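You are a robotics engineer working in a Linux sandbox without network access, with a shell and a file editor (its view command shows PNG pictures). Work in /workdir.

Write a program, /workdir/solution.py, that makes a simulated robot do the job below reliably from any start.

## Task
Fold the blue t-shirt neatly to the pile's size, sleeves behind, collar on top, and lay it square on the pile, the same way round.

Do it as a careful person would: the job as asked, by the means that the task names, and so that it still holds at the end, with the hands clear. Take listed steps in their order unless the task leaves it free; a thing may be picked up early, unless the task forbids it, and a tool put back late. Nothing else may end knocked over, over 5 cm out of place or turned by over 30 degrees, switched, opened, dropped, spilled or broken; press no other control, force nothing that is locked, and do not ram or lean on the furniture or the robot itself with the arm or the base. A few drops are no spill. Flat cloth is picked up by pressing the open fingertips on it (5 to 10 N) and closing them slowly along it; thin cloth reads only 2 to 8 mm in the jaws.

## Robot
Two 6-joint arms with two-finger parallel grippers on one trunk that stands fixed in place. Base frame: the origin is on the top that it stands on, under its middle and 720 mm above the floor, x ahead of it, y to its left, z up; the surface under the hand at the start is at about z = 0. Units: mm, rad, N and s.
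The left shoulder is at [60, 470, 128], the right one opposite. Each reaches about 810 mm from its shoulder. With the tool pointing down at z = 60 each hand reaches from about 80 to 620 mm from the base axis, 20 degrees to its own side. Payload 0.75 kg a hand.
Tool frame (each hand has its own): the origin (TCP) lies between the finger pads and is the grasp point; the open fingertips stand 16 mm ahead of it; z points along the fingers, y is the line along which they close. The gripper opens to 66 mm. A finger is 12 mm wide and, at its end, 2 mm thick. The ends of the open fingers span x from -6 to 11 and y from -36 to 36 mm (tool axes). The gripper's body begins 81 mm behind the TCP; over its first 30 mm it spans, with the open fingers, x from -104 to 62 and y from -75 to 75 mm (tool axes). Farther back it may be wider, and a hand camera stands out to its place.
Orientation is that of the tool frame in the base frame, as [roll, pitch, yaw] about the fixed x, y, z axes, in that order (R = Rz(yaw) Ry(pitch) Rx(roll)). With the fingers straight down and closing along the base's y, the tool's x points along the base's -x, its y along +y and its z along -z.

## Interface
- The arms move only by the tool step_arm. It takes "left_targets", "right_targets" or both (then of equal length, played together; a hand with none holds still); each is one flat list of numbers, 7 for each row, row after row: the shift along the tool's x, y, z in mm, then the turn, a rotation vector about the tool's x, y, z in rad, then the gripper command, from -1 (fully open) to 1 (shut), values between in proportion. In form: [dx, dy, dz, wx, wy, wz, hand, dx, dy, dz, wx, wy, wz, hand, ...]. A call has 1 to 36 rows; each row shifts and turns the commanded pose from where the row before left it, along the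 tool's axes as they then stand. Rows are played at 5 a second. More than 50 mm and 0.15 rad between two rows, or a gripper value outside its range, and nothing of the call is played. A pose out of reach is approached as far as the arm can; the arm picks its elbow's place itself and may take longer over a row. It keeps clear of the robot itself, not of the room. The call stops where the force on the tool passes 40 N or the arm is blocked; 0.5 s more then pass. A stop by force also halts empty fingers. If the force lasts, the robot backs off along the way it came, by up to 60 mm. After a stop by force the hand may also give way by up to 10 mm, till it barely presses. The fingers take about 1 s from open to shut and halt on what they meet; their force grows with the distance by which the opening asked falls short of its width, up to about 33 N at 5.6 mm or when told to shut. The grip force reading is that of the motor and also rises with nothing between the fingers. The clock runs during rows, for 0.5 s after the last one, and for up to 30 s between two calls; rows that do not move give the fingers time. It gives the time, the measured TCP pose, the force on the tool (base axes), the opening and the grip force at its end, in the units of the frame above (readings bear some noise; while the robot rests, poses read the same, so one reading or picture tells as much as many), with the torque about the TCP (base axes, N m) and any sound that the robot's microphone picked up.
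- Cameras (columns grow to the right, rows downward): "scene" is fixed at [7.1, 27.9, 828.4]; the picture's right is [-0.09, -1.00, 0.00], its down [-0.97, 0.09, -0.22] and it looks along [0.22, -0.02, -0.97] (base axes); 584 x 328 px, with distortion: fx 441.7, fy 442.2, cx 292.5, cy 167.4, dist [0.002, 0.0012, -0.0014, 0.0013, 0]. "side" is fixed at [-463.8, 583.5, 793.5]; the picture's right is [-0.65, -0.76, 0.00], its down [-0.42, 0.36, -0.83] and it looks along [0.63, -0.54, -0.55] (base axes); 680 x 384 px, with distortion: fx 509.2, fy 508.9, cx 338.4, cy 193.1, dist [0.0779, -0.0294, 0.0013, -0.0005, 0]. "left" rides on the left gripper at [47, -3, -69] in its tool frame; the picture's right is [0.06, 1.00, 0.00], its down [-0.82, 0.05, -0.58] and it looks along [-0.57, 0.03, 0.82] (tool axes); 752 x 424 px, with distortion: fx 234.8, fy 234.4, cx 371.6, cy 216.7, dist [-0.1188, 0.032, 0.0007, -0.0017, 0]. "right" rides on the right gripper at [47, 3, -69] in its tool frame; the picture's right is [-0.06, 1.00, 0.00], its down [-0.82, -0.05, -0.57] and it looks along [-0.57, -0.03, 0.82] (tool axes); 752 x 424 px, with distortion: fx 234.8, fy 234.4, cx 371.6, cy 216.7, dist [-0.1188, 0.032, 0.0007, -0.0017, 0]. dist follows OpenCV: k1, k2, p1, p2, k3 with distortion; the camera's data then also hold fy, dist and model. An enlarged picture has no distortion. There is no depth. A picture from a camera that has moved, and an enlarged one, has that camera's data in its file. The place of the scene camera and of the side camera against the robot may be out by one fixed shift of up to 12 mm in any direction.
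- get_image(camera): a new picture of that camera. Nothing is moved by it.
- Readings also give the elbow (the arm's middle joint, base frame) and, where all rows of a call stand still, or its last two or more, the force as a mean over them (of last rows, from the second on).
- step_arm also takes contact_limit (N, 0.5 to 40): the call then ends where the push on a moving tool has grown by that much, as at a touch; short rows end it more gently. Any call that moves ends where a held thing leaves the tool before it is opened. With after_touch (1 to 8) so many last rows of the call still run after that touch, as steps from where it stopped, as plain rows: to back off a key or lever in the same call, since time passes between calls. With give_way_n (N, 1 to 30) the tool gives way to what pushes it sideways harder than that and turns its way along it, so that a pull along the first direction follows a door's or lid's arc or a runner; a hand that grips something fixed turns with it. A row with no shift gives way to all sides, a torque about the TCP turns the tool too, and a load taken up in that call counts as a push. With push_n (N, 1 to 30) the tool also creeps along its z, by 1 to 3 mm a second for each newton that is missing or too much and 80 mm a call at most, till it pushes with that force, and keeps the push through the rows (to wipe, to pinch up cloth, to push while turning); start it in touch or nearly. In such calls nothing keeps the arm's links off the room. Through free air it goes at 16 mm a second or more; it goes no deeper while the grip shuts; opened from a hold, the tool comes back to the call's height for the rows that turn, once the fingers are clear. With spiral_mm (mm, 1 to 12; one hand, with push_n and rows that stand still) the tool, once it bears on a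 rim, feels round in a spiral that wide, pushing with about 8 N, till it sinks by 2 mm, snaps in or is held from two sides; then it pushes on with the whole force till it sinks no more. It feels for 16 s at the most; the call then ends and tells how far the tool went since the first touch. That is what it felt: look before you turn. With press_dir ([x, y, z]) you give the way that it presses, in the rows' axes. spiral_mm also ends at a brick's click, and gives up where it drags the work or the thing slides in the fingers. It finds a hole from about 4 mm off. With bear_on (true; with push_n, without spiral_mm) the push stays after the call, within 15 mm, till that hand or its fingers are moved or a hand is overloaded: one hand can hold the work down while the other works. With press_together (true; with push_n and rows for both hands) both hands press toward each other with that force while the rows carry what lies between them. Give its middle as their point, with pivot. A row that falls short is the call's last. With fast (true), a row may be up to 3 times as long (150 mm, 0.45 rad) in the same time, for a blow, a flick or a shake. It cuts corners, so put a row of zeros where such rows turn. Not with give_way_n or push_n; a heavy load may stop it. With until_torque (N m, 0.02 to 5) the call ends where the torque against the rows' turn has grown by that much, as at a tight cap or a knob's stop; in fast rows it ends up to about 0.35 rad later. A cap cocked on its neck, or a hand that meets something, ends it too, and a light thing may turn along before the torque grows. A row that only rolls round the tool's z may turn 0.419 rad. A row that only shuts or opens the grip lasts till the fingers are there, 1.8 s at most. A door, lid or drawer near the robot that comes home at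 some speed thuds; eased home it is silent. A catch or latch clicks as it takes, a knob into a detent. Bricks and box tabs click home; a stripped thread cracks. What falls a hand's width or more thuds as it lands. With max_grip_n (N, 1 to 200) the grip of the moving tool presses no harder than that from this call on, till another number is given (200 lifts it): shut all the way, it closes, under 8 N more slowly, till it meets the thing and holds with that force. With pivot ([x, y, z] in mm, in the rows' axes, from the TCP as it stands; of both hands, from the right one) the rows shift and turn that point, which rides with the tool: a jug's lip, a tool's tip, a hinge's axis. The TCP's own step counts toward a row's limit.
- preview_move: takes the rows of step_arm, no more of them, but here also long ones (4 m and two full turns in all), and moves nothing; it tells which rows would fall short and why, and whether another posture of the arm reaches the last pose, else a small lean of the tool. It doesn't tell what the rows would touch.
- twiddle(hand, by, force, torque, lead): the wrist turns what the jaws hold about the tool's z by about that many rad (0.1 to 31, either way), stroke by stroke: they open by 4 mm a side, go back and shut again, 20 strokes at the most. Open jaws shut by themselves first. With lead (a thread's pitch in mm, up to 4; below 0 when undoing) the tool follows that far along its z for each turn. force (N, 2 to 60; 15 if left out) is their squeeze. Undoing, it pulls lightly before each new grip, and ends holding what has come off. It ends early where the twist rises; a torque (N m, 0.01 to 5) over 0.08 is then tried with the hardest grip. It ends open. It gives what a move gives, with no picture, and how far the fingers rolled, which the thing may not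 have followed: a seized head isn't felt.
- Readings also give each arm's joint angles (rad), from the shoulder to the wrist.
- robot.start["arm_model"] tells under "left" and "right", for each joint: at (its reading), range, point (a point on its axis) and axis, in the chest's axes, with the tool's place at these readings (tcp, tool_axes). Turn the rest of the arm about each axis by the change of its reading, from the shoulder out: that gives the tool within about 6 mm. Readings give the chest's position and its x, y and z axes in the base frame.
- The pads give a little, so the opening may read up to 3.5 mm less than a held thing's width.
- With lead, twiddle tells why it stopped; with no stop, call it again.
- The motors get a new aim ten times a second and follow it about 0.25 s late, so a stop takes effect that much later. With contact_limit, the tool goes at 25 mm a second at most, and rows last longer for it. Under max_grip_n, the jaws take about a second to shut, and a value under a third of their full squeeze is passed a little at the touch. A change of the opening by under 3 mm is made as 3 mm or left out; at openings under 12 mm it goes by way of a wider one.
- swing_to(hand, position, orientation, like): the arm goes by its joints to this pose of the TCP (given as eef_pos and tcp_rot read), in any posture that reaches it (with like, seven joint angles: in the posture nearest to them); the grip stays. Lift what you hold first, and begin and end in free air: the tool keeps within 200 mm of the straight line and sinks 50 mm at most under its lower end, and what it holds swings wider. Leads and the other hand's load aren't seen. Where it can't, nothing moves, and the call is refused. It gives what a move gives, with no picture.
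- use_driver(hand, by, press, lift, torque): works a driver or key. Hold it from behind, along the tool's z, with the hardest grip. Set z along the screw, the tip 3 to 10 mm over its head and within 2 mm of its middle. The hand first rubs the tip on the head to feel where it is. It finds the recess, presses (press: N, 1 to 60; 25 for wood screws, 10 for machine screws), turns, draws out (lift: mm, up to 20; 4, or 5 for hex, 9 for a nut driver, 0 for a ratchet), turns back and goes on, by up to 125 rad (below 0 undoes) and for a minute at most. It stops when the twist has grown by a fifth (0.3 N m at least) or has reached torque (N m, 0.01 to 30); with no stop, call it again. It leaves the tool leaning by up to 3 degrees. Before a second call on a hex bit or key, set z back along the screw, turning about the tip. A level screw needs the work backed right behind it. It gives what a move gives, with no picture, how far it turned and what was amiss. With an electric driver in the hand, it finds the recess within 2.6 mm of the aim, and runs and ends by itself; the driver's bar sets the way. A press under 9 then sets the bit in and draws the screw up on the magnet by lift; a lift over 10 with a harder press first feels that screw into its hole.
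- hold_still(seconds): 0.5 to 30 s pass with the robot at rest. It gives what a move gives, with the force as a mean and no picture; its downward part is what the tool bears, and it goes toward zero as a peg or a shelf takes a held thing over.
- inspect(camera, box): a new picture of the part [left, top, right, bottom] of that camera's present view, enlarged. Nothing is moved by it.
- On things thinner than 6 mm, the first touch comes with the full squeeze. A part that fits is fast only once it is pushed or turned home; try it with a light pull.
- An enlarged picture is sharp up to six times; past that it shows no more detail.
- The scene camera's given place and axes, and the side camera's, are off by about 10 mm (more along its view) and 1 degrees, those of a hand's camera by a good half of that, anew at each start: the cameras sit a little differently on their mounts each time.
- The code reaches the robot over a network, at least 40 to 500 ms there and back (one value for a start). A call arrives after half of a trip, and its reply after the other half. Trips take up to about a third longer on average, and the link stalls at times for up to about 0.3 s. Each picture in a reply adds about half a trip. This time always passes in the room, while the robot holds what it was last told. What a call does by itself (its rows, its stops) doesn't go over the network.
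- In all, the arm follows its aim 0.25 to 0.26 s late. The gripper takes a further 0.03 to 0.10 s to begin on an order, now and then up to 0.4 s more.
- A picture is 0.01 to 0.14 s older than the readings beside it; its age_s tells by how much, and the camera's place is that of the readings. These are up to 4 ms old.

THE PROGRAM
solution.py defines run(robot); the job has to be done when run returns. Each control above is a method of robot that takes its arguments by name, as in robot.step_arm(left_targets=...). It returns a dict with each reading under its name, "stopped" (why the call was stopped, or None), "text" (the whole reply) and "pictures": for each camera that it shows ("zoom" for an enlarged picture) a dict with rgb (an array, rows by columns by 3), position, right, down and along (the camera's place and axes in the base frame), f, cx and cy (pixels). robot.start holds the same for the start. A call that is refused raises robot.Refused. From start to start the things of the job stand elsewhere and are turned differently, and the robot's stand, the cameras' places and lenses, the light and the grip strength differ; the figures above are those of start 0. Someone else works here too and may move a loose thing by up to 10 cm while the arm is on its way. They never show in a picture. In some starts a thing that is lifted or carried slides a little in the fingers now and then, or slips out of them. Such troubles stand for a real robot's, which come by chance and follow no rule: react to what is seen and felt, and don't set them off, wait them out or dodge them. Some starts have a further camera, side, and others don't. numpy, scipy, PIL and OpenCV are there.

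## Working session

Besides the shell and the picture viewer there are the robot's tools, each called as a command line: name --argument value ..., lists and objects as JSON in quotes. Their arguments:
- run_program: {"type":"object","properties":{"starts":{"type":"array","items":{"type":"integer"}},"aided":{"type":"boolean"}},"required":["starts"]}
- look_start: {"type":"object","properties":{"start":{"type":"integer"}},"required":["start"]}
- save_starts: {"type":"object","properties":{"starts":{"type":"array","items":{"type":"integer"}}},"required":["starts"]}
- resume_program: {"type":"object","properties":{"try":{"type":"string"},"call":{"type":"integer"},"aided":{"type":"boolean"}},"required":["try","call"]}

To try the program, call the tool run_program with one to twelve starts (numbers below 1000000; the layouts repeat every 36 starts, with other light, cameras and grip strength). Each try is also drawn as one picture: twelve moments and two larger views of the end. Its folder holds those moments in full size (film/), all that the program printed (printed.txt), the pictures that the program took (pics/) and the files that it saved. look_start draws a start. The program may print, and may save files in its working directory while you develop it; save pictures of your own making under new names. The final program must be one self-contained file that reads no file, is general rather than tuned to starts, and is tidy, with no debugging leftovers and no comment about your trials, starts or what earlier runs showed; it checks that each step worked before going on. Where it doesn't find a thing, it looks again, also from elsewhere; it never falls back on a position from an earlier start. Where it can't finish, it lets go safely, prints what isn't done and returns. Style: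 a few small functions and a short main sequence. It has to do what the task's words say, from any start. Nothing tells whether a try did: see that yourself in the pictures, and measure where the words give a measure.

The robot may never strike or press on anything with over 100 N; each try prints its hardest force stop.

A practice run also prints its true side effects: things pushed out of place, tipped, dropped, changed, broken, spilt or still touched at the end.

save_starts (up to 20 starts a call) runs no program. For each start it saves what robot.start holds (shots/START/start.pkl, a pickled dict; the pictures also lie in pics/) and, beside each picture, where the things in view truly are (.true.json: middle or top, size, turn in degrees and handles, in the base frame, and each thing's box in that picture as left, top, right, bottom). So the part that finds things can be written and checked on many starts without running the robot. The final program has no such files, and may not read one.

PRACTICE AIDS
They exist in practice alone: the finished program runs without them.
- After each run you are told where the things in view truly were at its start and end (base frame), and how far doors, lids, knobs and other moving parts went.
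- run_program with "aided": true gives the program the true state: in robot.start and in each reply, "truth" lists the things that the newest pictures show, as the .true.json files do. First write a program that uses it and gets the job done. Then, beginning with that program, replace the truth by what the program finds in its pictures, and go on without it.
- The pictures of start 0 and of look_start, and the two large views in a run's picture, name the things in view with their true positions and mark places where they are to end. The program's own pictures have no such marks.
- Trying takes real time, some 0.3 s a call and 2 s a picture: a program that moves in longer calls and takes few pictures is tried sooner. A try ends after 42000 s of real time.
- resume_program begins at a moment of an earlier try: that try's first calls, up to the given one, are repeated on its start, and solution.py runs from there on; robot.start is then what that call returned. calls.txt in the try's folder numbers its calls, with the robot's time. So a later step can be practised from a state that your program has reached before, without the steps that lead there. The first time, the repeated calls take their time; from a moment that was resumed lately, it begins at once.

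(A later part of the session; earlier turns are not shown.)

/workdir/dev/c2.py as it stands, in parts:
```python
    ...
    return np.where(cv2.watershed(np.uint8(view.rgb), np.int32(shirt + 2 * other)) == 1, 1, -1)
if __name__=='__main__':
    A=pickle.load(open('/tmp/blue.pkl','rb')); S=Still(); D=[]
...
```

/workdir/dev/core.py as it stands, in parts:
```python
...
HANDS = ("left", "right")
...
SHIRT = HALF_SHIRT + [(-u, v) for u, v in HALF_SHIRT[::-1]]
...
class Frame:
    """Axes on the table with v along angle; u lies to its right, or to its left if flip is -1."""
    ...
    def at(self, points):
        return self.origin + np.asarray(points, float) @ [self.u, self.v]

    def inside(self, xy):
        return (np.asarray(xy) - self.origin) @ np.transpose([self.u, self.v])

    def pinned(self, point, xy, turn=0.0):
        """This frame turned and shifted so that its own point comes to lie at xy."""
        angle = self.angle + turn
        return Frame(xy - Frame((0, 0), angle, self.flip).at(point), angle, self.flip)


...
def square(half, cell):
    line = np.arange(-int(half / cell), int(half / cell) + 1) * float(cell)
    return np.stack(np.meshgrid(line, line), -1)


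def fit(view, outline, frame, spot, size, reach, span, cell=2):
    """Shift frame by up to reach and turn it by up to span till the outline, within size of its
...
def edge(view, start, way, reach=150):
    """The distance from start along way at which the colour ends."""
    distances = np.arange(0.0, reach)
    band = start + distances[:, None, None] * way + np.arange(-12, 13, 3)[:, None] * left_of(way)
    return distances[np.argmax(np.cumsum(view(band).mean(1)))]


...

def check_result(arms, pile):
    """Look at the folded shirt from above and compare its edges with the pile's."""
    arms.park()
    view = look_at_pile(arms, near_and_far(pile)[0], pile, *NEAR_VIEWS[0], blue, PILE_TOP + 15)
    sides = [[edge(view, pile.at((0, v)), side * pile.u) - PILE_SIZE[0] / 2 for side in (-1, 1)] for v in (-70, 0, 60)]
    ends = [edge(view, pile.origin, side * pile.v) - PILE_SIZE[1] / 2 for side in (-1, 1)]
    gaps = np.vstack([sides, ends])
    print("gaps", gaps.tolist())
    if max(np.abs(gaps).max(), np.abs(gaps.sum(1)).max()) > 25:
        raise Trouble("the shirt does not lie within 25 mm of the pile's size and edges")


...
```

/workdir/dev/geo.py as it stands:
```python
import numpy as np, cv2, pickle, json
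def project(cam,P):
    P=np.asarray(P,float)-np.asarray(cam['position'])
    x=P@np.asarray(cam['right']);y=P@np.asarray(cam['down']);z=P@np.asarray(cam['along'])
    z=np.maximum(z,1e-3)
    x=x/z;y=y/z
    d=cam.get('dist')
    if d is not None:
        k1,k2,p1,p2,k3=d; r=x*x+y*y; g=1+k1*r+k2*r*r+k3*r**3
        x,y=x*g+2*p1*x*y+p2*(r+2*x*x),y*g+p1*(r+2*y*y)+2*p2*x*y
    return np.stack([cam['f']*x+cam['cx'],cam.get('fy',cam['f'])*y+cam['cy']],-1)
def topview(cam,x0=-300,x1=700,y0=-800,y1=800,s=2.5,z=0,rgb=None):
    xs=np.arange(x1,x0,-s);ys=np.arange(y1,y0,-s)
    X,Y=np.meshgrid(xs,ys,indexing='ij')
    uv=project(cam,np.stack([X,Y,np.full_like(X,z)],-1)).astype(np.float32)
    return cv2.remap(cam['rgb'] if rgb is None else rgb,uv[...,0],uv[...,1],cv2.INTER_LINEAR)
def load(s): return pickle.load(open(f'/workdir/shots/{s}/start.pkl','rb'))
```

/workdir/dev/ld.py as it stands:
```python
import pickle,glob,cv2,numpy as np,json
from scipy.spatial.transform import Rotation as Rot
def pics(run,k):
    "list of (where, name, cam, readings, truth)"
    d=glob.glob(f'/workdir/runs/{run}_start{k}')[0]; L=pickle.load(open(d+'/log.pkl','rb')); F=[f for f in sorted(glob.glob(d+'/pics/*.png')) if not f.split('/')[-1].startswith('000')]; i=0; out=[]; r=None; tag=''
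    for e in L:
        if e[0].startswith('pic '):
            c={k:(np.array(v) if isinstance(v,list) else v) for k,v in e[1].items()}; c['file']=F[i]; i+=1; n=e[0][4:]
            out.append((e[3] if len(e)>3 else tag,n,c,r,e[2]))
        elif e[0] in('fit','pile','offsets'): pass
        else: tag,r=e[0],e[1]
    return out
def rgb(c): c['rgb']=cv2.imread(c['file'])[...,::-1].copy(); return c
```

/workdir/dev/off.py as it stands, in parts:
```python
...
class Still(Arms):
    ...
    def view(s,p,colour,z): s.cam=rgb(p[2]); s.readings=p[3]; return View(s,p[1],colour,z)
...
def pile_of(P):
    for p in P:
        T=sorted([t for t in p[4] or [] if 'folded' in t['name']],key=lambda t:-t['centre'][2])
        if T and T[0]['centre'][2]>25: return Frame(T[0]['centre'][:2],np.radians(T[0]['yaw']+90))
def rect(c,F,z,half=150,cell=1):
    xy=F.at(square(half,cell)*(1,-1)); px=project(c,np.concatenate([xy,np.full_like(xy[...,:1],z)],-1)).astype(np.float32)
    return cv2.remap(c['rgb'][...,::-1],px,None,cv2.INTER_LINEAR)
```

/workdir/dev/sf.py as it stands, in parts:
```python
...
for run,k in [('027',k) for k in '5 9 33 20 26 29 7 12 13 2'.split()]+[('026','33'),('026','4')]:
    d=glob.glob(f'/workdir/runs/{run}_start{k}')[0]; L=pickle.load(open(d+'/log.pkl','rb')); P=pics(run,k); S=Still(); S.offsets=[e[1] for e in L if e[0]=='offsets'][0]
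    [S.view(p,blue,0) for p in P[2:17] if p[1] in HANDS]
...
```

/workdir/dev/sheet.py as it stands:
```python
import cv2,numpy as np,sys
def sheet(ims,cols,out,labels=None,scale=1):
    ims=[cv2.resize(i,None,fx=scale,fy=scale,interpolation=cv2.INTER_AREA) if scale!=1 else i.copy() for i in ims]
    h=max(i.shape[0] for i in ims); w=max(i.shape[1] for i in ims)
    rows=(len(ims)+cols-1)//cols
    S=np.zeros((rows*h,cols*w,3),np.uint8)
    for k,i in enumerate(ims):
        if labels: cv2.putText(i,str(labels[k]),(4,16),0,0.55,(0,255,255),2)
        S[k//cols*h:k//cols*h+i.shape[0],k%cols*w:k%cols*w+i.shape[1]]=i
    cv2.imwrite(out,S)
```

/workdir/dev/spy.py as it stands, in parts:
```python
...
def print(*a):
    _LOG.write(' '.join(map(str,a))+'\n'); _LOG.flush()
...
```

View /workdir/view/a.png

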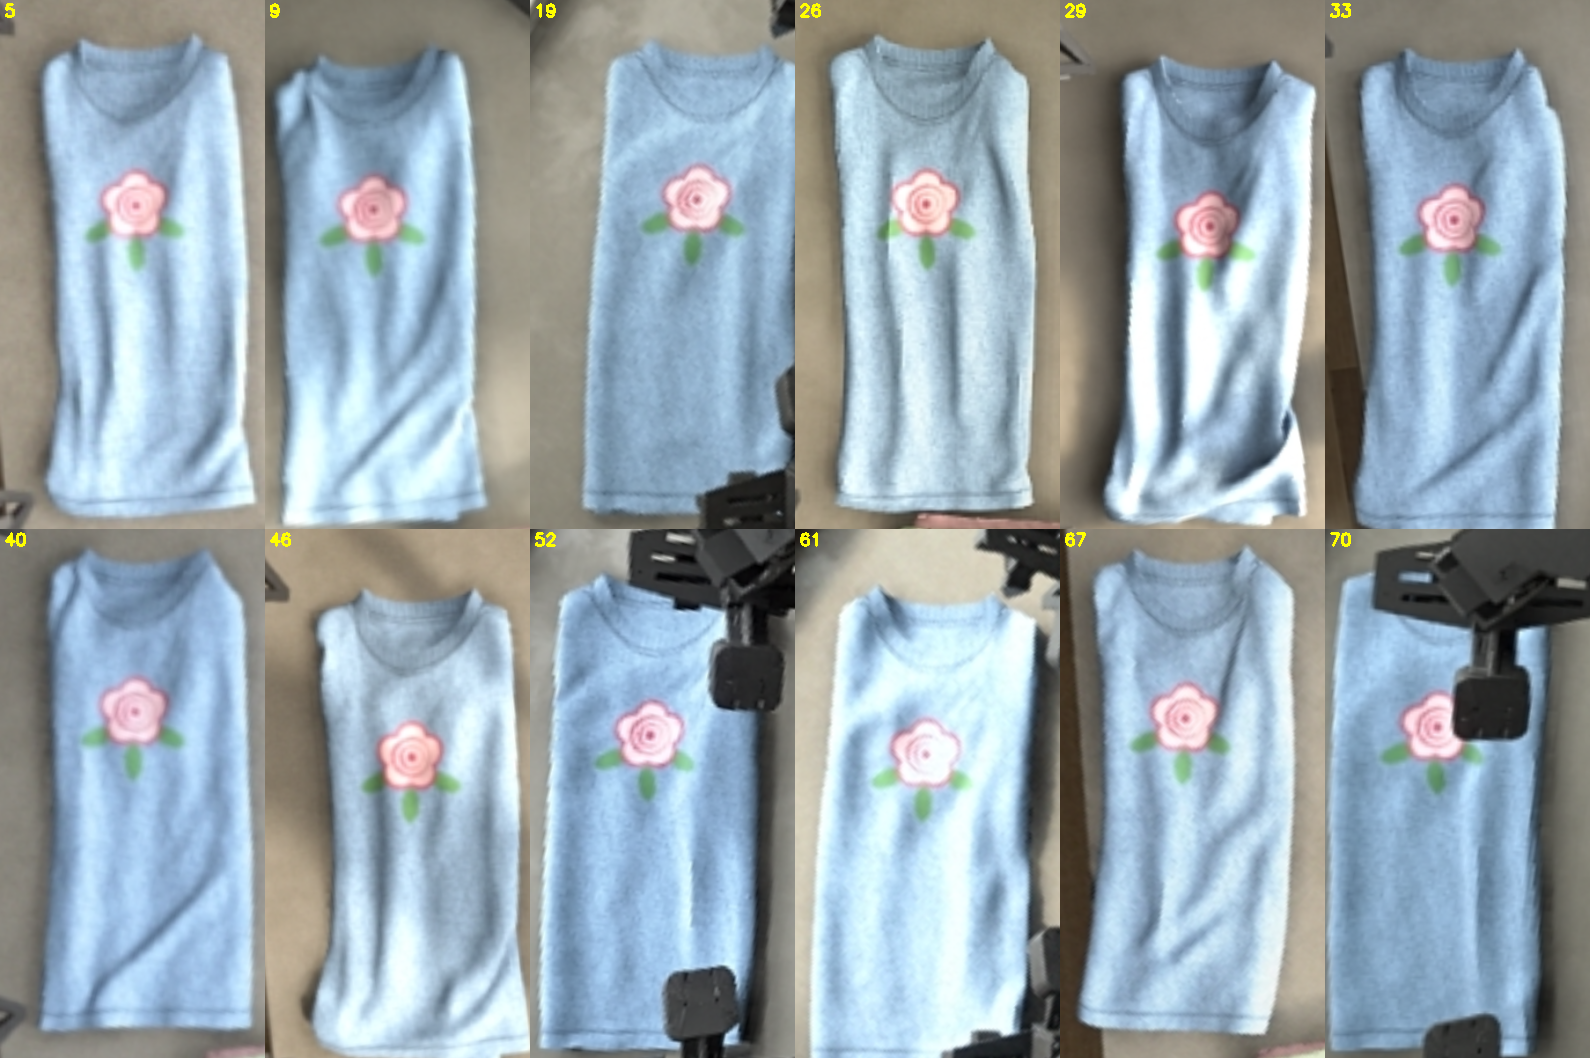

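```bash
cd /workdir/dev; cat > sz.py <<'E'
from off import *
import re
for run in sys.argv[1:]:
  for d in sorted(glob.glob(f'/workdir/runs/{run}_*'),key=lambda d:int(d.split('start')[-1])):
    k=d.split('start')[-1]; L=pickle.load(open(d+'/log.pkl','rb'))
    T=[e[2] for e in L if isinstance(e[0],str) and e[0].startswith('pic') and e[2]]
    b=[t for x in T for t in x if 'blue' in t['name']][-1]; p=[t for x in T for t in x if 'folded' in t['name'] and t['centre'][2]>25][-1]
    if k=='19': print(b,p)
    P=Frame(p['centre'][:2],np.radians(p['yaw']+90))
    print(run,k.rjust(3),'AB'[int(P.v[0]<0)],'size',b.get('size'),'yaw',b.get('yaw'),p['yaw'],'mid',P.inside(b['centre'][:2]).round(),'neck',P.inside(b['neck'][:2]).round(),'top',b['top_z'],'corners',P.inside(np.array(b['corners'])[:,:2]).round().astype(int).tolist())
E
python3 sz.py 028 027 | cut -c1-900
```

```text
028   5 B size None yaw None 62.0 mid [-6. -1.] neck [-19. 114.] top 77.0 corners [[93, -91], [117, 84], [-120, 83], [-89, -102]]
028   9 B size None yaw None 89.0 mid [ 1. -2.] neck [ -4. 105.] top 75.0 corners [[-69, -110], [90, -95], [89, 113], [-110, 77]]
{'name': 'blue t-shirt', 'centre': [177.0, -227.0, 55.0], 'corners': [[50.0, -276.0, 61.0], [221.0, -368.0, 50.0], [312.0, -176.0, 51.0], [137.0, -104.0, 53.0]], 'top_z': 77.0, 'own_corners': [[282.0, -218.0, 54.0], [220.0, -331.0, 50.0], [234.0, -227.0, 62.0], [221.0, -273.0, 49.0]], 'lies_open': 0.31, 'neck': [281.0, -278.0, 43.0]} {'name': 'folded t-shirt', 'centre': [186.0, -239.0, 31.0], 'size': [189.0, 229.0, 21.0], 'yaw': -118.0, 'tilt': 0, 'foot_top_z': [21.0, 42.0]}
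028  19 A size None yaw None -118.0 mid [ -6. -14.] neck [-10. 102.] top 77.0 corners [[97, -103], [97, 91], [-115, 82], [-96, -107]]
028  26 B size None yaw None 83.0 mid [-4. -1.] neck [  3. 110.] top 84.0 corners [[87, -96], [52, 120], [-106, 97], [-94, -94]]
028  29 B size None yaw None 114.0 mid [-7. -3.] neck [-19. 106.] top 85.0 corners [[-82, -104], [77, -79], [79, 101], [-119, 77]]
028  33 B size None yaw None 62.0 mid [-11. -11.] neck [-10.  98.] top 87.0 corners [[81, -107], [65, 93], [-116, 76], [-87, -113]]
028  40 B size None yaw None 91.0 mid [-6. -3.] neck [-10. 110.] top 79.0 corners [[-98, -95], [86, -94], [40, 124], [-105, 90]]
028  46 B size None yaw None 85.0 mid [-5. -1.] neck [ -0. 106.] top 81.0 corners [[84, -99], [77, 106], [-105, 90], [-84, -96]]
028  52 A size None yaw None -109.0 mid [ -2. -13.] neck [-4. 96.] top 81.0 corners [[90, -108], [83, 95], [-91, 91], [-98, -111]]
028  61 A size None yaw None -56.0 mid [ 4. -7.] neck [  5. 109.] top 79.0 corners [[-87, -102], [103, -99], [109, 92], [-104, 78]]
028  67 B size None yaw None 94.0 mid [-0. -1.] neck [ -6. 109.] top 81.0 corners [[-76, -104], [90, -93], [84, 91], [-104, 85]]
028  70 A size None yaw None -76.0 mid [-4. 38.] neck [ 15. 132.] top 121.0 corners [[-97, -35], [85, -23], [102, 124], [-72, 137]]
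027   2 A size None yaw None -80.0 mid [10. 10.] neck [ 25. 120.] top 80.0 corners [[-82, -83], [87, -94], [113, 103], [-74, 124]]
027   5 B size None yaw None 62.0 mid [ -7. -10.] neck [-41. 109.] top 79.0 corners [[96, -97], [91, 85], [-124, 78], [-85, -110]]
027   7 A size None yaw None -67.0 mid [  3. -16.] neck [ 8. 95.] top 83.0 corners [[-77, -106], [87, -99], [96, 84], [-81, 89]]
027   9 B size None yaw None 89.0 mid [ 0. -4.] neck [-21. 111.] top 90.0 corners [[-96, -100], [104, -93], [105, 78], [-106, 96]]
027  12 A size None yaw None -112.0 mid [  5. -16.] neck [10. 96.] top 83.0 corners [[93, -108], [102, 87], [-72, 90], [-86, -107]]
027  13 A size None yaw None -57.0 mid [  4. -11.] neck [23. 98.] top 78.0 corners [[-89, -98], [88, -105], [98, 92], [-101, 89]]
027  20 B size None yaw None 103.0 mid [ -2. -11.] neck [ -9. 101.] top 81.0 corners [[-77, -112], [88, -104], [92, 87], [-106, 78]]
027  23 A size None yaw None -106.0 mid [ -1. -15.] neck [  7. 100.] top 77.0 corners [[91, -109], [98, 89], [-109, 76], [-86, -110]]
027  25 A size None yaw None -56.0 mid [  2. -16.] neck [ 3. 97.] top 78.0 corners [[-82, -111], [96, -110], [92, 85], [-92, 85]]
027  26 B size None yaw None 83.0 mid [ 6. -0.] neck [  0. 113.] top 80.0 corners [[81, -99], [113, 82], [-97, 96], [-88, -94]]
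027  29 B size None yaw None 114.0 mid [-4. -2.] neck [-36. 109.] top 93.0 corners [[-92, -101], [80, -87], [67, 106], [-105, 89]]
027  33 B size None yaw None 62.0 mid [-9. -9.] neck [-45. 103.] top 79.0 corners [[81, -102], [108, 67], [-123, 78], [-89, -108]]
```

```bash
cd /workdir/dev; cat sw.py; python3 sw.py 028; cat off.py; cat endv.py
```

```text
from off import *
import re
# strip: distance of both side edges from the neck (u>0 is the held side)
for run in sys.argv[1:]:
  A=[]
  for d in sorted(glob.glob(f'/workdir/runs/{run}_*'),key=lambda d:int(d.split('start')[-1])):
    k=d.split('start')[-1]; T=open(d+'/log.txt').read(); m=re.findall(r'TRUTH strip (\[\[.*?\]\]) top ([\d.]+) corners (.*)',T)
    if not m: continue
    o,c=np.array(eval(m[0][0])),np.array(eval(m[0][2])); a,b=c[c[:,1]<200],c[c[:,1]>200]; w=re.findall(r'WIDTH ([\d.]+)',T); w=[(w[1],w[4],w[3])] if len(w)>4 else re.findall(r'\nstrip .*\] ([\d.]+) ([\d.]+) ([\d.]+)\n',T)
    r=[o[4,0],a[:,0].min(),a[:,0].max(),b[:,0].min(),b[:,0].max(),o[:2,0].min(),o[:2,0].max(),o[4,1],b[:,1].min(),b[:,1].max()]+[int(float(x)) for x in (w[0] if w else (0,0,0))]; A.append(r)
    print(run,k.rjust(2),'neck %3d sh %4d %3d hem %4d %3d seams %4d %3d | v %3d %3d %3d | seen %d %d %d'%tuple(r))
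  print('   med neck %3d sh %4d %3d hem %4d %3d seams %4d %3d | v %3d %3d %3d | seen %d %d %d'%tuple(np.median(A,0)))
028  5 neck  13 sh  -66 101 hem  -93  91 seams  -37  50 | v   1 418 421 | seen 176 174 190
028  9 neck  -9 sh  -83  81 hem  -98  91 seams  -44  31 | v   4 413 424 | seen 177 179 184
028 19 neck  16 sh  -71 110 hem -103  87 seams  -45  55 | v   9 424 430 | seen 188 185 196
028 26 neck  14 sh  -38 100 hem  -98  81 seams  -41  23 | v   8 426 434 | seen 189 178 180
028 29 neck -20 sh -107  68 hem -106  71 seams  -58  15 | v   9 420 427 | seen 157 173 189
028 33 neck  -4 sh  -54  84 hem  -67 111 seams  -17  47 | v  11 422 438 | seen 170 170 181
028 40 neck   4 sh  -51  73 hem  -94 100 seams  -47  33 | v   5 426 427 | seen 178 176 183
028 46 neck  -2 sh  -80  94 hem -101  93 seams  -55  47 | v   9 416 424 | seen 177 171 193
028 52 neck  19 sh  -69 107 hem  -84  99 seams  -26  62 | v   5 427 430 | seen 197 191 190
028 61 neck  12 sh  -69 107 hem  -70 118 seams  -10  87 | v   7 425 436 | seen 188 188 204
028 67 neck  14 sh  -62 101 hem  -62 108 seams  -31  40 | v   2 420 431 | seen 187 178 174
028 70 neck  18 sh  -70  98 hem  -91  94 seams  -33  64 | v   7 429 432 | seen 188 188 192
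   med neck  12 sh  -69  99 hem  -93  93 seams  -39  47 | v   7 423 430 | seen 182 178 189
"offline helpers: a stand-in for Arms that serves saved pictures"
import json,pickle,glob,time,sys
exec(open('/workdir/dev/core.py').read())
from ld import pics,rgb
from geo import load
from sheet import sheet
np.set_printoptions(suppress=True,precision=1,linewidth=200)
class Still(Arms):
    "serves saved pictures: s.view(p,colour,z)"
    def __init__(s): s.robot=s; s.offsets={h:np.zeros(8) for h in HANDS}; s.mounts={h:[] for h in HANDS}
    def get_image(s,camera): return {'pictures':{camera:s.cam}}
    def view(s,p,colour,z): s.cam=rgb(p[2]); s.readings=p[3]; return View(s,p[1],colour,z)
def things(k): return json.load(open(f'/workdir/shots/{k}/pics/000_scene.true.json'))['things']
def true_heap(k):
    t=[t for t in things(k) if 'blue' in t['name']][0]; A,B=np.array(t['own_corners'][2:])[:,:2]; return Frame(A,heading(B-A)+np.pi/2)
def true_pile(k):
    T=sorted([t for t in things(k%36) if 'folded' in t['name']],key=lambda t:-t['centre'][2])
    if T and T[0]['centre'][2]>25: return Frame(T[0]['centre'][:2],np.radians(T[0]['yaw']+90))
def pile_of(P):
    for p in P:
        T=sorted([t for t in p[4] or [] if 'folded' in t['name']],key=lambda t:-t['centre'][2])
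        if T and T[0]['centre'][2]>25: return Frame(T[0]['centre'][:2],np.radians(T[0]['yaw']+90))
def rect(c,F,z,half=150,cell=1):
    xy=F.at(square(half,cell)*(1,-1)); px=project(c,np.concatenate([xy,np.full_like(xy[...,:1],z)],-1)).astype(np.float32)
    return cv2.remap(c['rgb'][...,::-1],px,None,cv2.INTER_LINEAR)
from off import *
run=sys.argv[1]; ims=[];lab=[]
for d in sorted(glob.glob(f'/workdir/runs/{run}_*'),key=lambda d:int(d.split('start')[-1])):
    k=d.split('start')[-1]
    if len(sys.argv)>2 and k not in sys.argv[2].split(','): continue
    P=pics(run,k); L=pickle.load(open(d+'/log.pkl','rb')); S=Still(); O=[e[1] for e in L if e[0]=='offsets']
    if O: S.offsets=O[-1]
    Q=[p for p in P if '_finish' in p[0] and p[1] in HANDS]
    if not Q: continue
    for p in P[2:16]:
        if p[1]==Q[0][1]: S.view(p,blue,0)
    F=pile_of(P[::-1]) or Frame(*[e[1:] for e in L if e[0]=='pile'][-1]); V=S.view(Q[0],blue,55); im=rect(V.camera,F,55,160,.8)
    cv2.rectangle(im,(200-118,200-143),(200+118,200+143),(0,0,255),1); ims.append(im); lab.append(k)
sheet(ims,4,'/workdir/view/a.png',lab,1)
```

```bash
cd /workdir/dev; cat > pk.py <<'E'
from off import *
import re
# packet's outline from the last overhead picture, in the true pile frame
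def packet(run,k):
    d=f'/workdir/runs/{run}_start{k}'; P=pics(run,k); L=pickle.load(open(d+'/log.pkl','rb')); S=Still(); O=[e[1] for e in L if e[0]=='offsets']
    if O: S.offsets=O[-1]
    Q=[p for p in P if ('_finish' in p[0] or 'check_result' in p[0]) and p[1] in HANDS]
    if not Q: return
    Q=[p for p in Q if '_finish' in p[0]] or Q
    for p in P[2:16]:
        if p[1]==Q[0][1]: S.view(p,blue,0)
    F=pile_of(P[::-1]) or Frame(*[e[1:] for e in L if e[0]=='pile'][-1]); V=S.view(Q[0],blue,55)
    E=np.array([[edge(V,F.at((0,v)),s*F.u) for s in(-1,1)] for v in(-85,-40,0,40,60,78)])
    ends=[edge(V,F.at((0,0)),-F.v),edge(V,F.at((0,0)),F.v)]
    return E,ends,F
if __name__=='__main__':
  for run in sys.argv[1:]:
    for d in sorted(glob.glob(f'/workdir/runs/{run}_*'),key=lambda d:int(d.split('start')[-1])):
        k=d.split('start')[-1]; r=packet(run,k)
        if not r: continue
        E,ends,F=r; T=open(d+'/log.txt').read(); w=[int(float(x)) for x in re.findall(r'WIDTH ([\d.]+)',T)]
        print(run,k.rjust(3),'AB'[int(F.v[0]<0)],'strip',[w[1],w[4],w[3]] if len(w)>4 else w,'widths',E.sum(1).astype(int),'extent',E.max(0).astype(int),int(E.max(0).sum()),'ends',np.int32(ends),int(sum(ends)))
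E
python3 pk.py 021 022 026 027 028 2>&1 | grep -v Warn | sort -k3,3 -s
```

```text
021   1 A strip [] widths [159 175 187 191 185 163] extent [97 94] 191 ends [126  79] 205
021   2 A strip [] widths [176 192 211 221 224 181] extent [121 104] 225 ends [133  83] 216
021   7 A strip [] widths [144 168 185 194 195 179] extent [ 86 110] 196 ends [119  87] 206
021  12 A strip [] widths [170 177 186 190 190 190] extent [ 82 113] 195 ends [118  92] 210
021  13 A strip [] widths [178 186 193 198 198 171] extent [107  92] 199 ends [124  84] 208
021  17 A strip [] widths [165 177 183 195 194 178] extent [98 99] 197 ends [118  89] 207
022   0 A strip [] widths [176 183 192 199 199 191] extent [ 96 109] 205 ends [118 113] 231
022   2 A strip [] widths [178 188 196 196 192 181] extent [ 91 106] 197 ends [129  94] 223
022   3 A strip [] widths [178 187 192 194 193 191] extent [97 97] 194 ends [126 108] 234
022   7 A strip [] widths [164 180 193 202 205 195] extent [ 97 108] 205 ends [127  95] 222
022  13 A strip [] widths [189 196 203 212 207 189] extent [111 102] 213 ends [132  91] 223
022  16 A strip [] widths [163 188 205 214 204 197] extent [ 95 119] 214 ends [126 108] 234
022  19 A strip [] widths [183 196 208 212 204 180] extent [104 110] 214 ends [132  83] 215
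022  21 A strip [] widths [179 195 208 208 205 199] extent [101 107] 208 ends [124 113] 237
026   1 A strip [] widths [162 179 187 190 189 167] extent [ 86 104] 190 ends [126  86] 212
026   7 A strip [] widths [176 188 195 197 194 174] extent [ 83 126] 209 ends [121  83] 204
026  12 A strip [] widths [186 193 204 210 210 201] extent [ 93 119] 212 ends [119  95] 214
026  16 A strip [] widths [187 195 198 202 198 178] extent [ 98 116] 214 ends [117  95] 212
026  23 A strip [] widths [181 186 195 202 205 205] extent [100 106] 206 ends [116  97] 213
026  25 A strip [] widths [176 189 196 204 205 202] extent [ 95 111] 206 ends [115  95] 210
027   2 A strip [186, 153, 187] widths [170 177 186 196 197 191] extent [ 83 116] 199 ends [ 98 111] 209
027   7 A strip [187, 162, 190] widths [161 173 182 189 188 174] extent [ 83 108] 191 ends [123  85] 208
027  12 A strip [176, 180, 188] widths [178 182 191 198 195 191] extent [ 88 111] 199 ends [118  87] 205
027  13 A strip [189, 186, 185] widths [182 186 197 206 210 208] extent [104 106] 210 ends [117  94] 211
027  23 A strip [180, 182, 185] widths [177 188 198 207 210 208] extent [108 102] 210 ends [112  99] 211
027  25 A strip [185, 181, 187] widths [172 176 186 192 189 185] extent [95 97] 192 ends [117  92] 209
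028  19 A strip [188, 185, 196] widths [189 197 203 208 208 204] extent [107 102] 209 ends [122  90] 212
028  52 A strip [197, 191, 190] widths [189 198 201 201 197 192] extent [ 98 105] 203 ends [122  87] 209
028  61 A strip [188, 188, 204] widths [187 189 199 202 204 203] extent [ 96 108] 204 ends [108 103] 211
028  70 A strip [188, 188, 192] widths [  0  95 184 205 204 206] extent [111 105] 216 ends [ 44 117] 161
021   4 B strip [] widths [171 180 187 199 202 174] extent [ 96 106] 202 ends [112 107] 219
021  20 B strip [] widths [166 186 213 202 196 141] extent [113 107] 220 ends [124  79] 203
021  26 B strip [] widths [183 193 198 213 212 205] extent [100 114] 214 ends [108  94] 202
021  28 B strip [] widths [154 174 184 205 204 186] extent [ 86 119] 205 ends [124  87] 211
021  29 B strip [] widths [158 179 200 200 195 182] extent [ 86 119] 205 ends [121 103] 224
021  32 B strip [] widths [147 168 183 195 185 170] extent [ 89 107] 196 ends [115  95] 210
022   9 B strip [] widths [167 181 193 207 208 199] extent [ 97 113] 210 ends [113 103] 216
022  20 B strip [] widths [163 187 202 200 163 133] extent [103 101] 204 ends [118  89] 207
022  26 B strip [] widths [169 193 206 223 224 192] extent [101 123] 224 ends [111  93] 204
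022  29 B strip [] widths [156 183 201 210 195 191] extent [111 101] 212 ends [117  93] 210
026   4 B strip [] widths [192 190 194 207 196 182] extent [102 105] 207 ends [105 110] 215
026   5 B strip [] widths [178 190 203 211 208 190] extent [103 108] 211 ends [118 102] 220
026  20 B strip [] widths [189 202 216 225 200 168] extent [105 120] 225 ends [132  88] 220
026  26 B strip [] widths [184 196 211 225 223 218] extent [112 113] 225 ends [110 105] 215
026  29 B strip [] widths [166 176 195 200 182 169] extent [115  85] 200 ends [124  93] 217
026  33 B strip [] widths [203 202 231 222 233 221] extent [126 120] 246 ends [111 111] 222
027   5 B strip [189, 185, 181] widths [184 198 205 222 225 224] extent [121 105] 226 ends [106 117] 223
027   9 B strip [186, 193, 192] widths [191 196 200 208 212 213] extent [105 108] 213 ends [100 116] 216
027  20 B strip [188, 175, 178] widths [168 180 198 199 192 164] extent [107  94] 201 ends [129  85] 214
027  26 B strip [195, 183, 190] widths [176 182 197 215 212 197] extent [ 93 124] 217 ends [104 106] 210
027  29 B strip [161, 186, 173] widths [174 171 185 207 202 185] extent [109 101] 210 ends [110 106] 216
027  33 B strip [193, 181, 182] widths [185 194 203 202 218 220] extent [121 101] 222 ends [107 114] 221
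028   5 B strip [176, 174, 190] widths [179 199 214 228 228 219] extent [120 109] 229 ends [101 115] 216
028   9 B strip [177, 179, 184] widths [162 176 184 197 202 204] extent [105  99] 204 ends [ 96 108] 204
028  26 B strip [189, 178, 180] widths [177 180 188 200 202 199] extent [106  96] 202 ends [106 104] 210
028  29 B strip [157, 173, 189] widths [160 159 181 192 188 177] extent [112  81] 193 ends [115  96] 211
028  33 B strip [170, 170, 181] widths [176 179 189 181 200 191] extent [117  83] 200 ends [108 100] 208
028  40 B strip [178, 176, 183] widths [179 180 187 195 197 179] extent [110  87] 197 ends [103 113] 216
028  46 B strip [177, 171, 193] widths [170 181 194 203 202 195] extent [109  94] 203 ends [103 103] 206
028  67 B strip [187, 178, 174] widths [168 170 177 181 184 188] extent [95 93] 188 ends [105 108] 213
```

```bash
cd /workdir/dev
cat > lv.py <<'E'
from off import *
run,k=sys.argv[1:3]; pat=sys.argv[3].split(','); cams=sys.argv[4].split(',')
Q=[p for p in pics(run,k) if any(x in p[0] for x in pat) and p[1] in cams]
sheet([cv2.resize(rgb(p[2])['rgb'][...,::-1],(584,328)) for p in Q],3,'/workdir/view/a.png',[p[0][-24:]+' '+p[1] for p in Q],1)
E
python3 - <<'E'
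import sys; sys.argv=['x']
from off import *
for p in pics('028','29')[22:]: print(p[0],p[1],end=' | ')
E
grep "OFFSETS\|MOUNT" ../runs/028_start{29,46,26,9}/log.txt ../runs/027_start29/log.txt| cut -c9-200
```

```text
_tell scene | take.home_in left | take.home_in left | take.home_in left | _tell scene | take.home_in right | take.home_in right | take.home_in right | fold_sides._tell scene | fold_sides._tell side | fold_sides._tell scene | fold_sides._tell side | fold_sides._tell scene | fold_sides._tell side | fold_sides.landing_errors right | fold_sides.landing_errors left | fold_sides._tell scene | fold_sides._tell side | fold_sides._tell scene | fold_sides._tell side | _tell scene | measure_strip.find_end.middle_across.look_down right | measure_strip.find_end.middle_across.look_down right | measure_strip.find_end.middle_across.look_down left | measure_strip.find_end.middle_across.look_down left | measure_strip.middle_across.look_down left | check_pile.look_at_pile left | lay_on_pile._tell scene | lay_on_pile._tell side | check_result.look_at_pile left | _finish._tell scene | _finish._tell side | _finish.look_at_pile left | _finish.look_at_pile right | 028_start29/log.txt:  MOUNT [(3, array([-1.3, -3.1,  1.8])), (2, array([-4.6, -3.5, -8.2]))]
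028_start29/log.txt:  OFFSETS [-0.   0.1  0.   0.9 -2.1 -2.3  0.   0.5] [-0.4 -0.1 -0.1  0.  -0.8  3.6 -0.4  0.3]
028_start46/log.txt:  MOUNT [(3, array([ -4.2,  -1.2, -10. ])), (4, array([ 6.8,  1.1, -5.3]))]
028_start46/log.txt:  OFFSETS [ 0.1  0.   0.   0.2  0.9 -4.5  0.4  0.1] [ 0.7  0.2  0.1 -0.6 -0.8  6.6 -0.   1.1]
028_start26/log.txt:  MOUNT [(3, array([ 1. ,  3.2, -3.4])), (4, array([-4.3, -6.8,  3.3]))]
028_start26/log.txt:  OFFSETS [-1.1  0.  -0.1  1.1 -1.6  1.2  0.3  0.3] [ 1.   0.2  0.  -3.5 -0.3  1.6 -0.1 -0.1]
028_start9/log.txt:  MOUNT [(5, array([ 2.2, -3. ,  1.1])), (2, array([ 1.6, -2. , -7.3]))]
028_start9/log.txt:  OFFSETS [ 0.   0.   0.   0.1  2.5 -1.7 -0.4  0.6] [ 0.9  0.1 -0.  -1.3  0.3  0.9  0.4 -0.3]
027_start29/log.txt:  MOUNT [(3, array([-0.8, -2.7,  2.1])), (2, array([-4.3, -3.8, -8.4]))]
027_start29/log.txt:  OFFSETS [-0.2  0.1  0.   0.8 -2.2 -2.1  0.   0.4] [-0.4 -0.2 -0.1  0.1 -0.6  3.9 -0.5  0.2]
```

```bash
cd /workdir/dev; python3 lv.py 028 29 fold_sides,lay_on_pile side,scene,left,right
```

```text
(no output)
```

View /workdir/view/a.png

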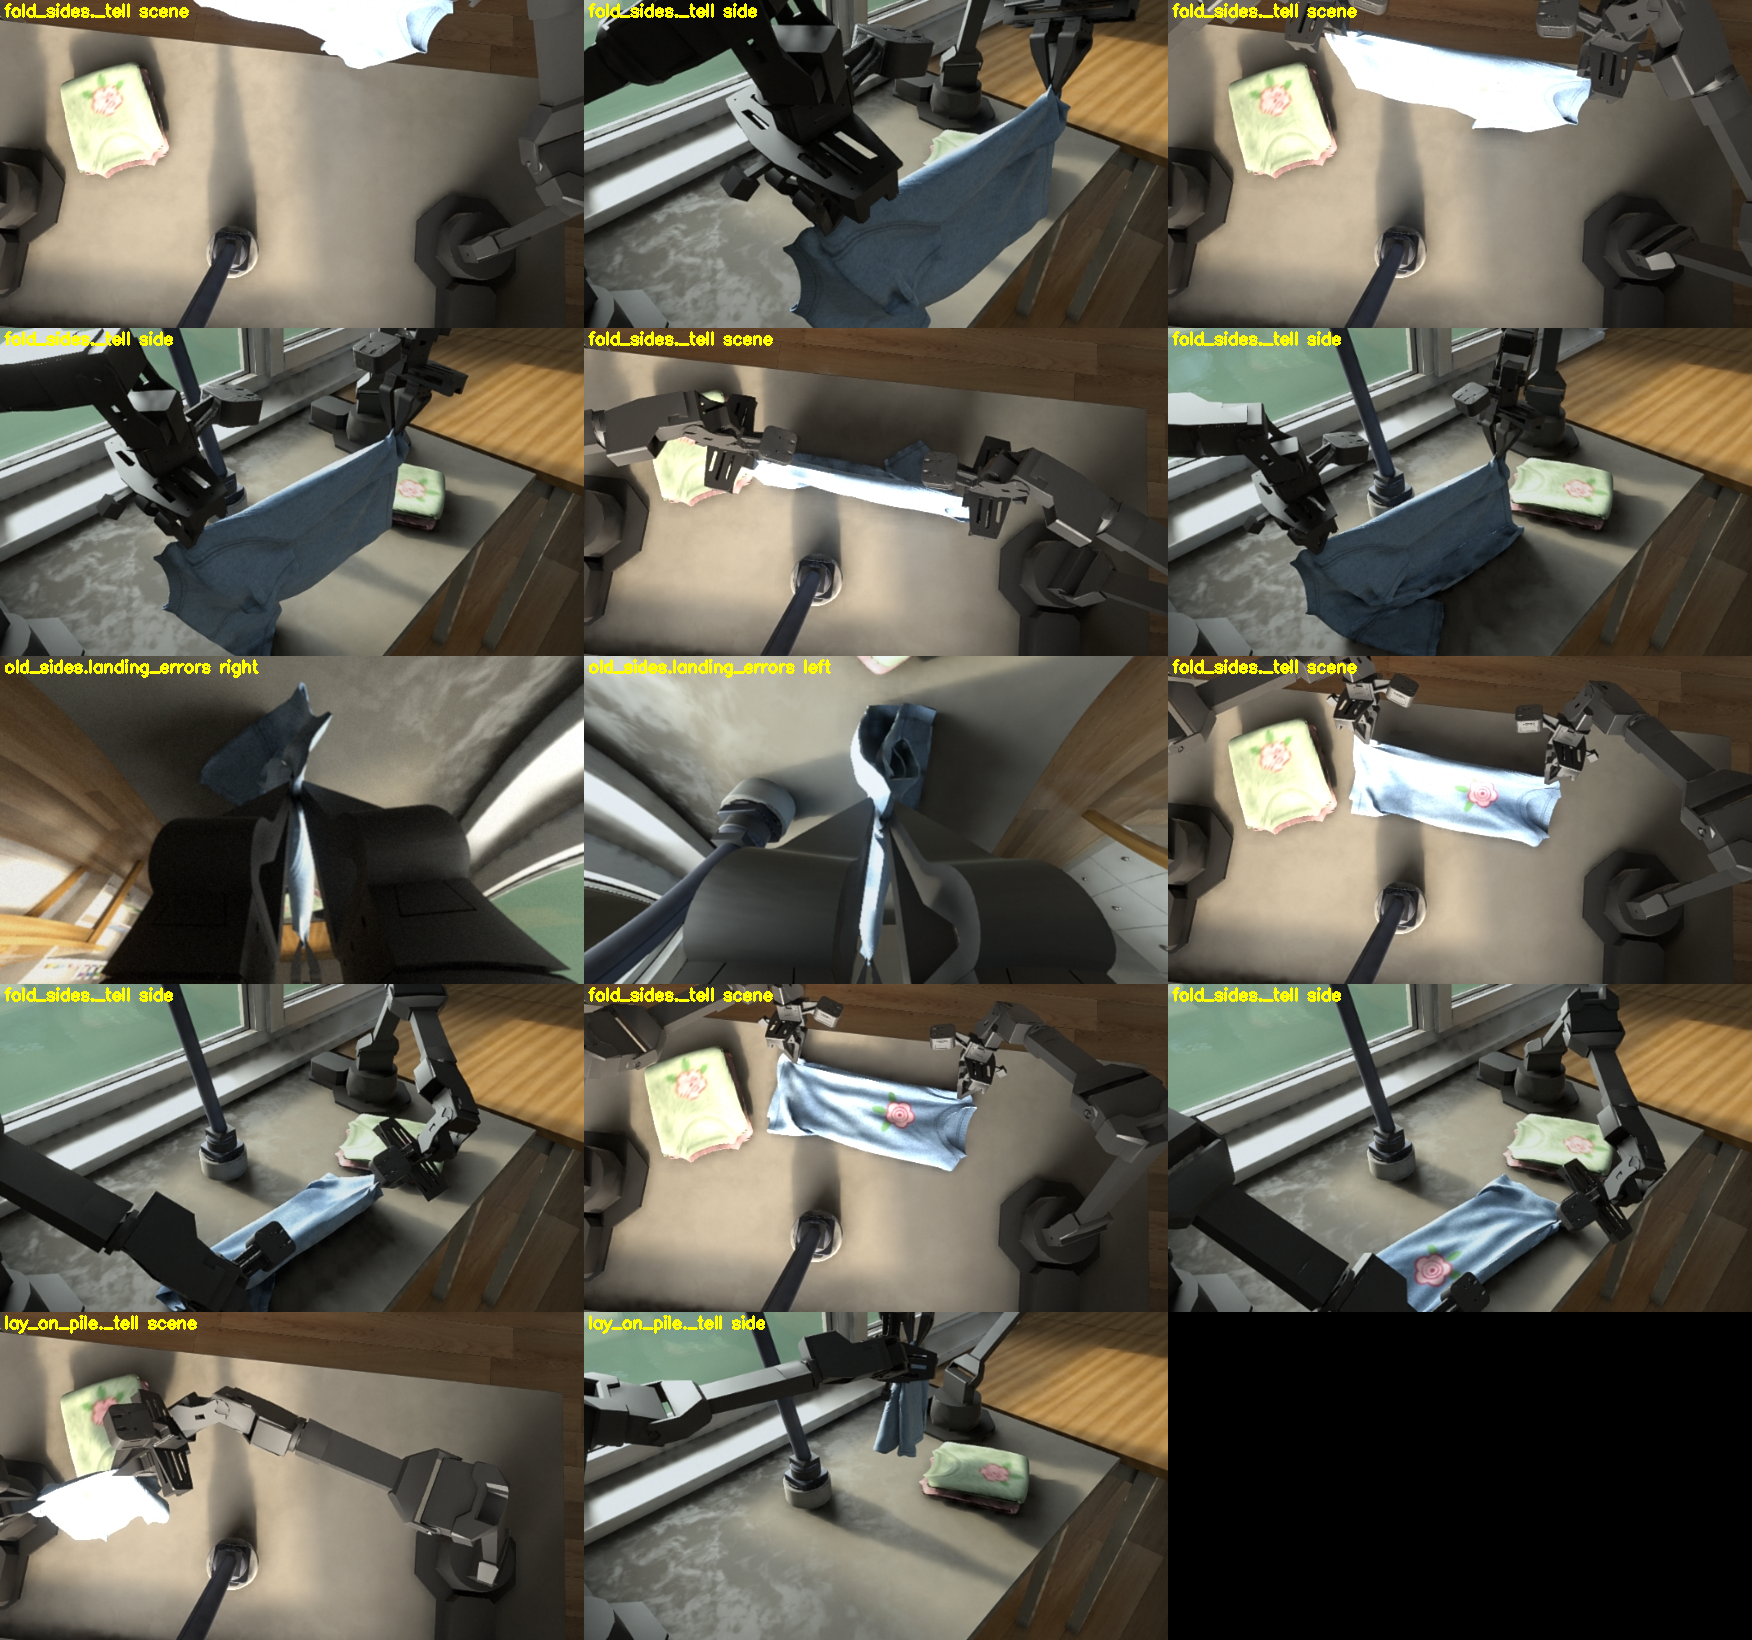

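```bash
cd /workdir/dev; cat > le.py <<'E'
from off import *
import re
run=sys.argv[1]; ims=[];lab=[]
for d in sorted(glob.glob(f'/workdir/runs/{run}_*'),key=lambda d:int(d.split('start')[-1])):
    k=d.split('start')[-1]; P=pics(run,k); L=pickle.load(open(d+'/log.pkl','rb')); S=Still(); S.offsets=[e[1] for e in L if e[0]=='offsets'][-1]; T=open(d+'/log.txt').read()
    for p in P[2:22]:
        if p[1] in HANDS: S.view(p,blue,0)
    F=pile_of(P); way=1 if F.v[0]<0 else -1; o=np.array(re.findall(r'STRIP at \[(.*)\]',T)[0].split(),float); strip=Frame(o,1.47 if way>0 else 2.1,way)
    m=np.array(eval(re.findall(r'TRUTH lay (\[\[.*?\]\])',T)[2])); m=m[[1,0,2,3,4] if way>0 else [0,1,3,2,4]]
    Q={p[1]:p for p in P if 'landing' in p[0]}; V=S.view(Q['right'],blue,3)
    e=edge(V,strip.at((17,112)),strip.u,70)+17
    f,s=fit(V,SHIRT,strip.pinned((247,100),strip.at((55,102))),(235,95),(55,45),36,0.25); c=strip.inside(f.at((247,100)))
    W=S.view(Q['left'],blue,3); e2=edge(W,strip.at((-65,400)),strip.u,70)-65
    print(k.rjust(3),'AB'[way>0],'truth',m[2,:2],'edge',e,'fit',c.round(),'%.2f'%s,'turn %.2f'%(f.angle-strip.angle),'| hem truth',m[0,:2],'edge',e2)
    for X,c0,tp in((V,(10,90),m[2]),(W,(-40,400),m[0])):
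        G=Frame(strip.at(c0),strip.angle,strip.flip); im=rect(X.camera,G,3,100,1); ev=X(G.at(square(100,1)*(1,-1))); im=np.ascontiguousarray(im)
        im[np.abs(ev)<.5]=(im[np.abs(ev)<.5]*.5+(0,0,60)).astype(np.uint8); cs=cv2.findContours(np.uint8(ev>.5),cv2.RETR_LIST,cv2.CHAIN_APPROX_NONE)[0]; cv2.drawContours(im,cs,-1,(0,255,0),1)
        cv2.circle(im,(int(100+tp[0]-c0[0]),int(100-tp[1]+c0[1])),3,(0,0,255),-1)
        if X is V: cv2.circle(im,(int(100+c[0]-c0[0]),int(100-c[1]+c0[1])),3,(0,255,255),1)
        ims.append(im); lab.append(k)
sheet(ims,8,'/workdir/view/a.png',lab,1)
E
python3 le.py 028 2>&1 | grep -v Warn
```

```text
  5 B truth [ 53 103] edge 53.0 fit [57. 99.] 0.77 turn -0.05 | hem truth [-47 424] edge -38.0
  9 B truth [48 88] edge 36.0 fit [51. 93.] 0.93 turn 0.10 | hem truth [-58 412] edge -41.0
 19 A truth [ 61 105] edge 70.0 fit [ 81. 122.] 0.95 turn -0.20 | hem truth [-50 431] edge -33.0
 26 B truth [ 56 117] edge 58.0 fit [ 64. 115.] 0.87 turn 0.15 | hem truth [-53 429] edge -40.0
 29 B truth [ 36 106] edge 28.0 fit [ 35. 107.] 0.91 turn 0.20 | hem truth [-66 420] edge -37.0
 33 B truth [ 40 101] edge 37.0 fit [ 43. 100.] 0.81 turn 0.05 | hem truth [-30 421] edge -25.0
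 40 B truth [ 45 101] edge 44.0 fit [ 53. 110.] 0.90 turn 0.20 | hem truth [-53 425] edge -39.0
 46 B truth [ 51 112] edge 43.0 fit [ 56. 118.] 0.88 turn 0.15 | hem truth [-60 428] edge -41.0
 52 A truth [ 70 101] edge 76.0 fit [ 87. 119.] 0.83 turn -0.10 | hem truth [-27 430] edge -27.0
 61 A truth [ 70 107] edge 61.0 fit [ 67. 112.] 0.94 turn -0.15 | hem truth [-13 427] edge -16.0
 67 B truth [55 98] edge 49.0 fit [ 58. 110.] 0.91 turn 0.25 | hem truth [-44 417] edge -25.0
 70 A truth [55 99] edge 65.0 fit [17. 77.] 0.52 turn 0.10 | hem truth [-35 429] edge -34.0
```

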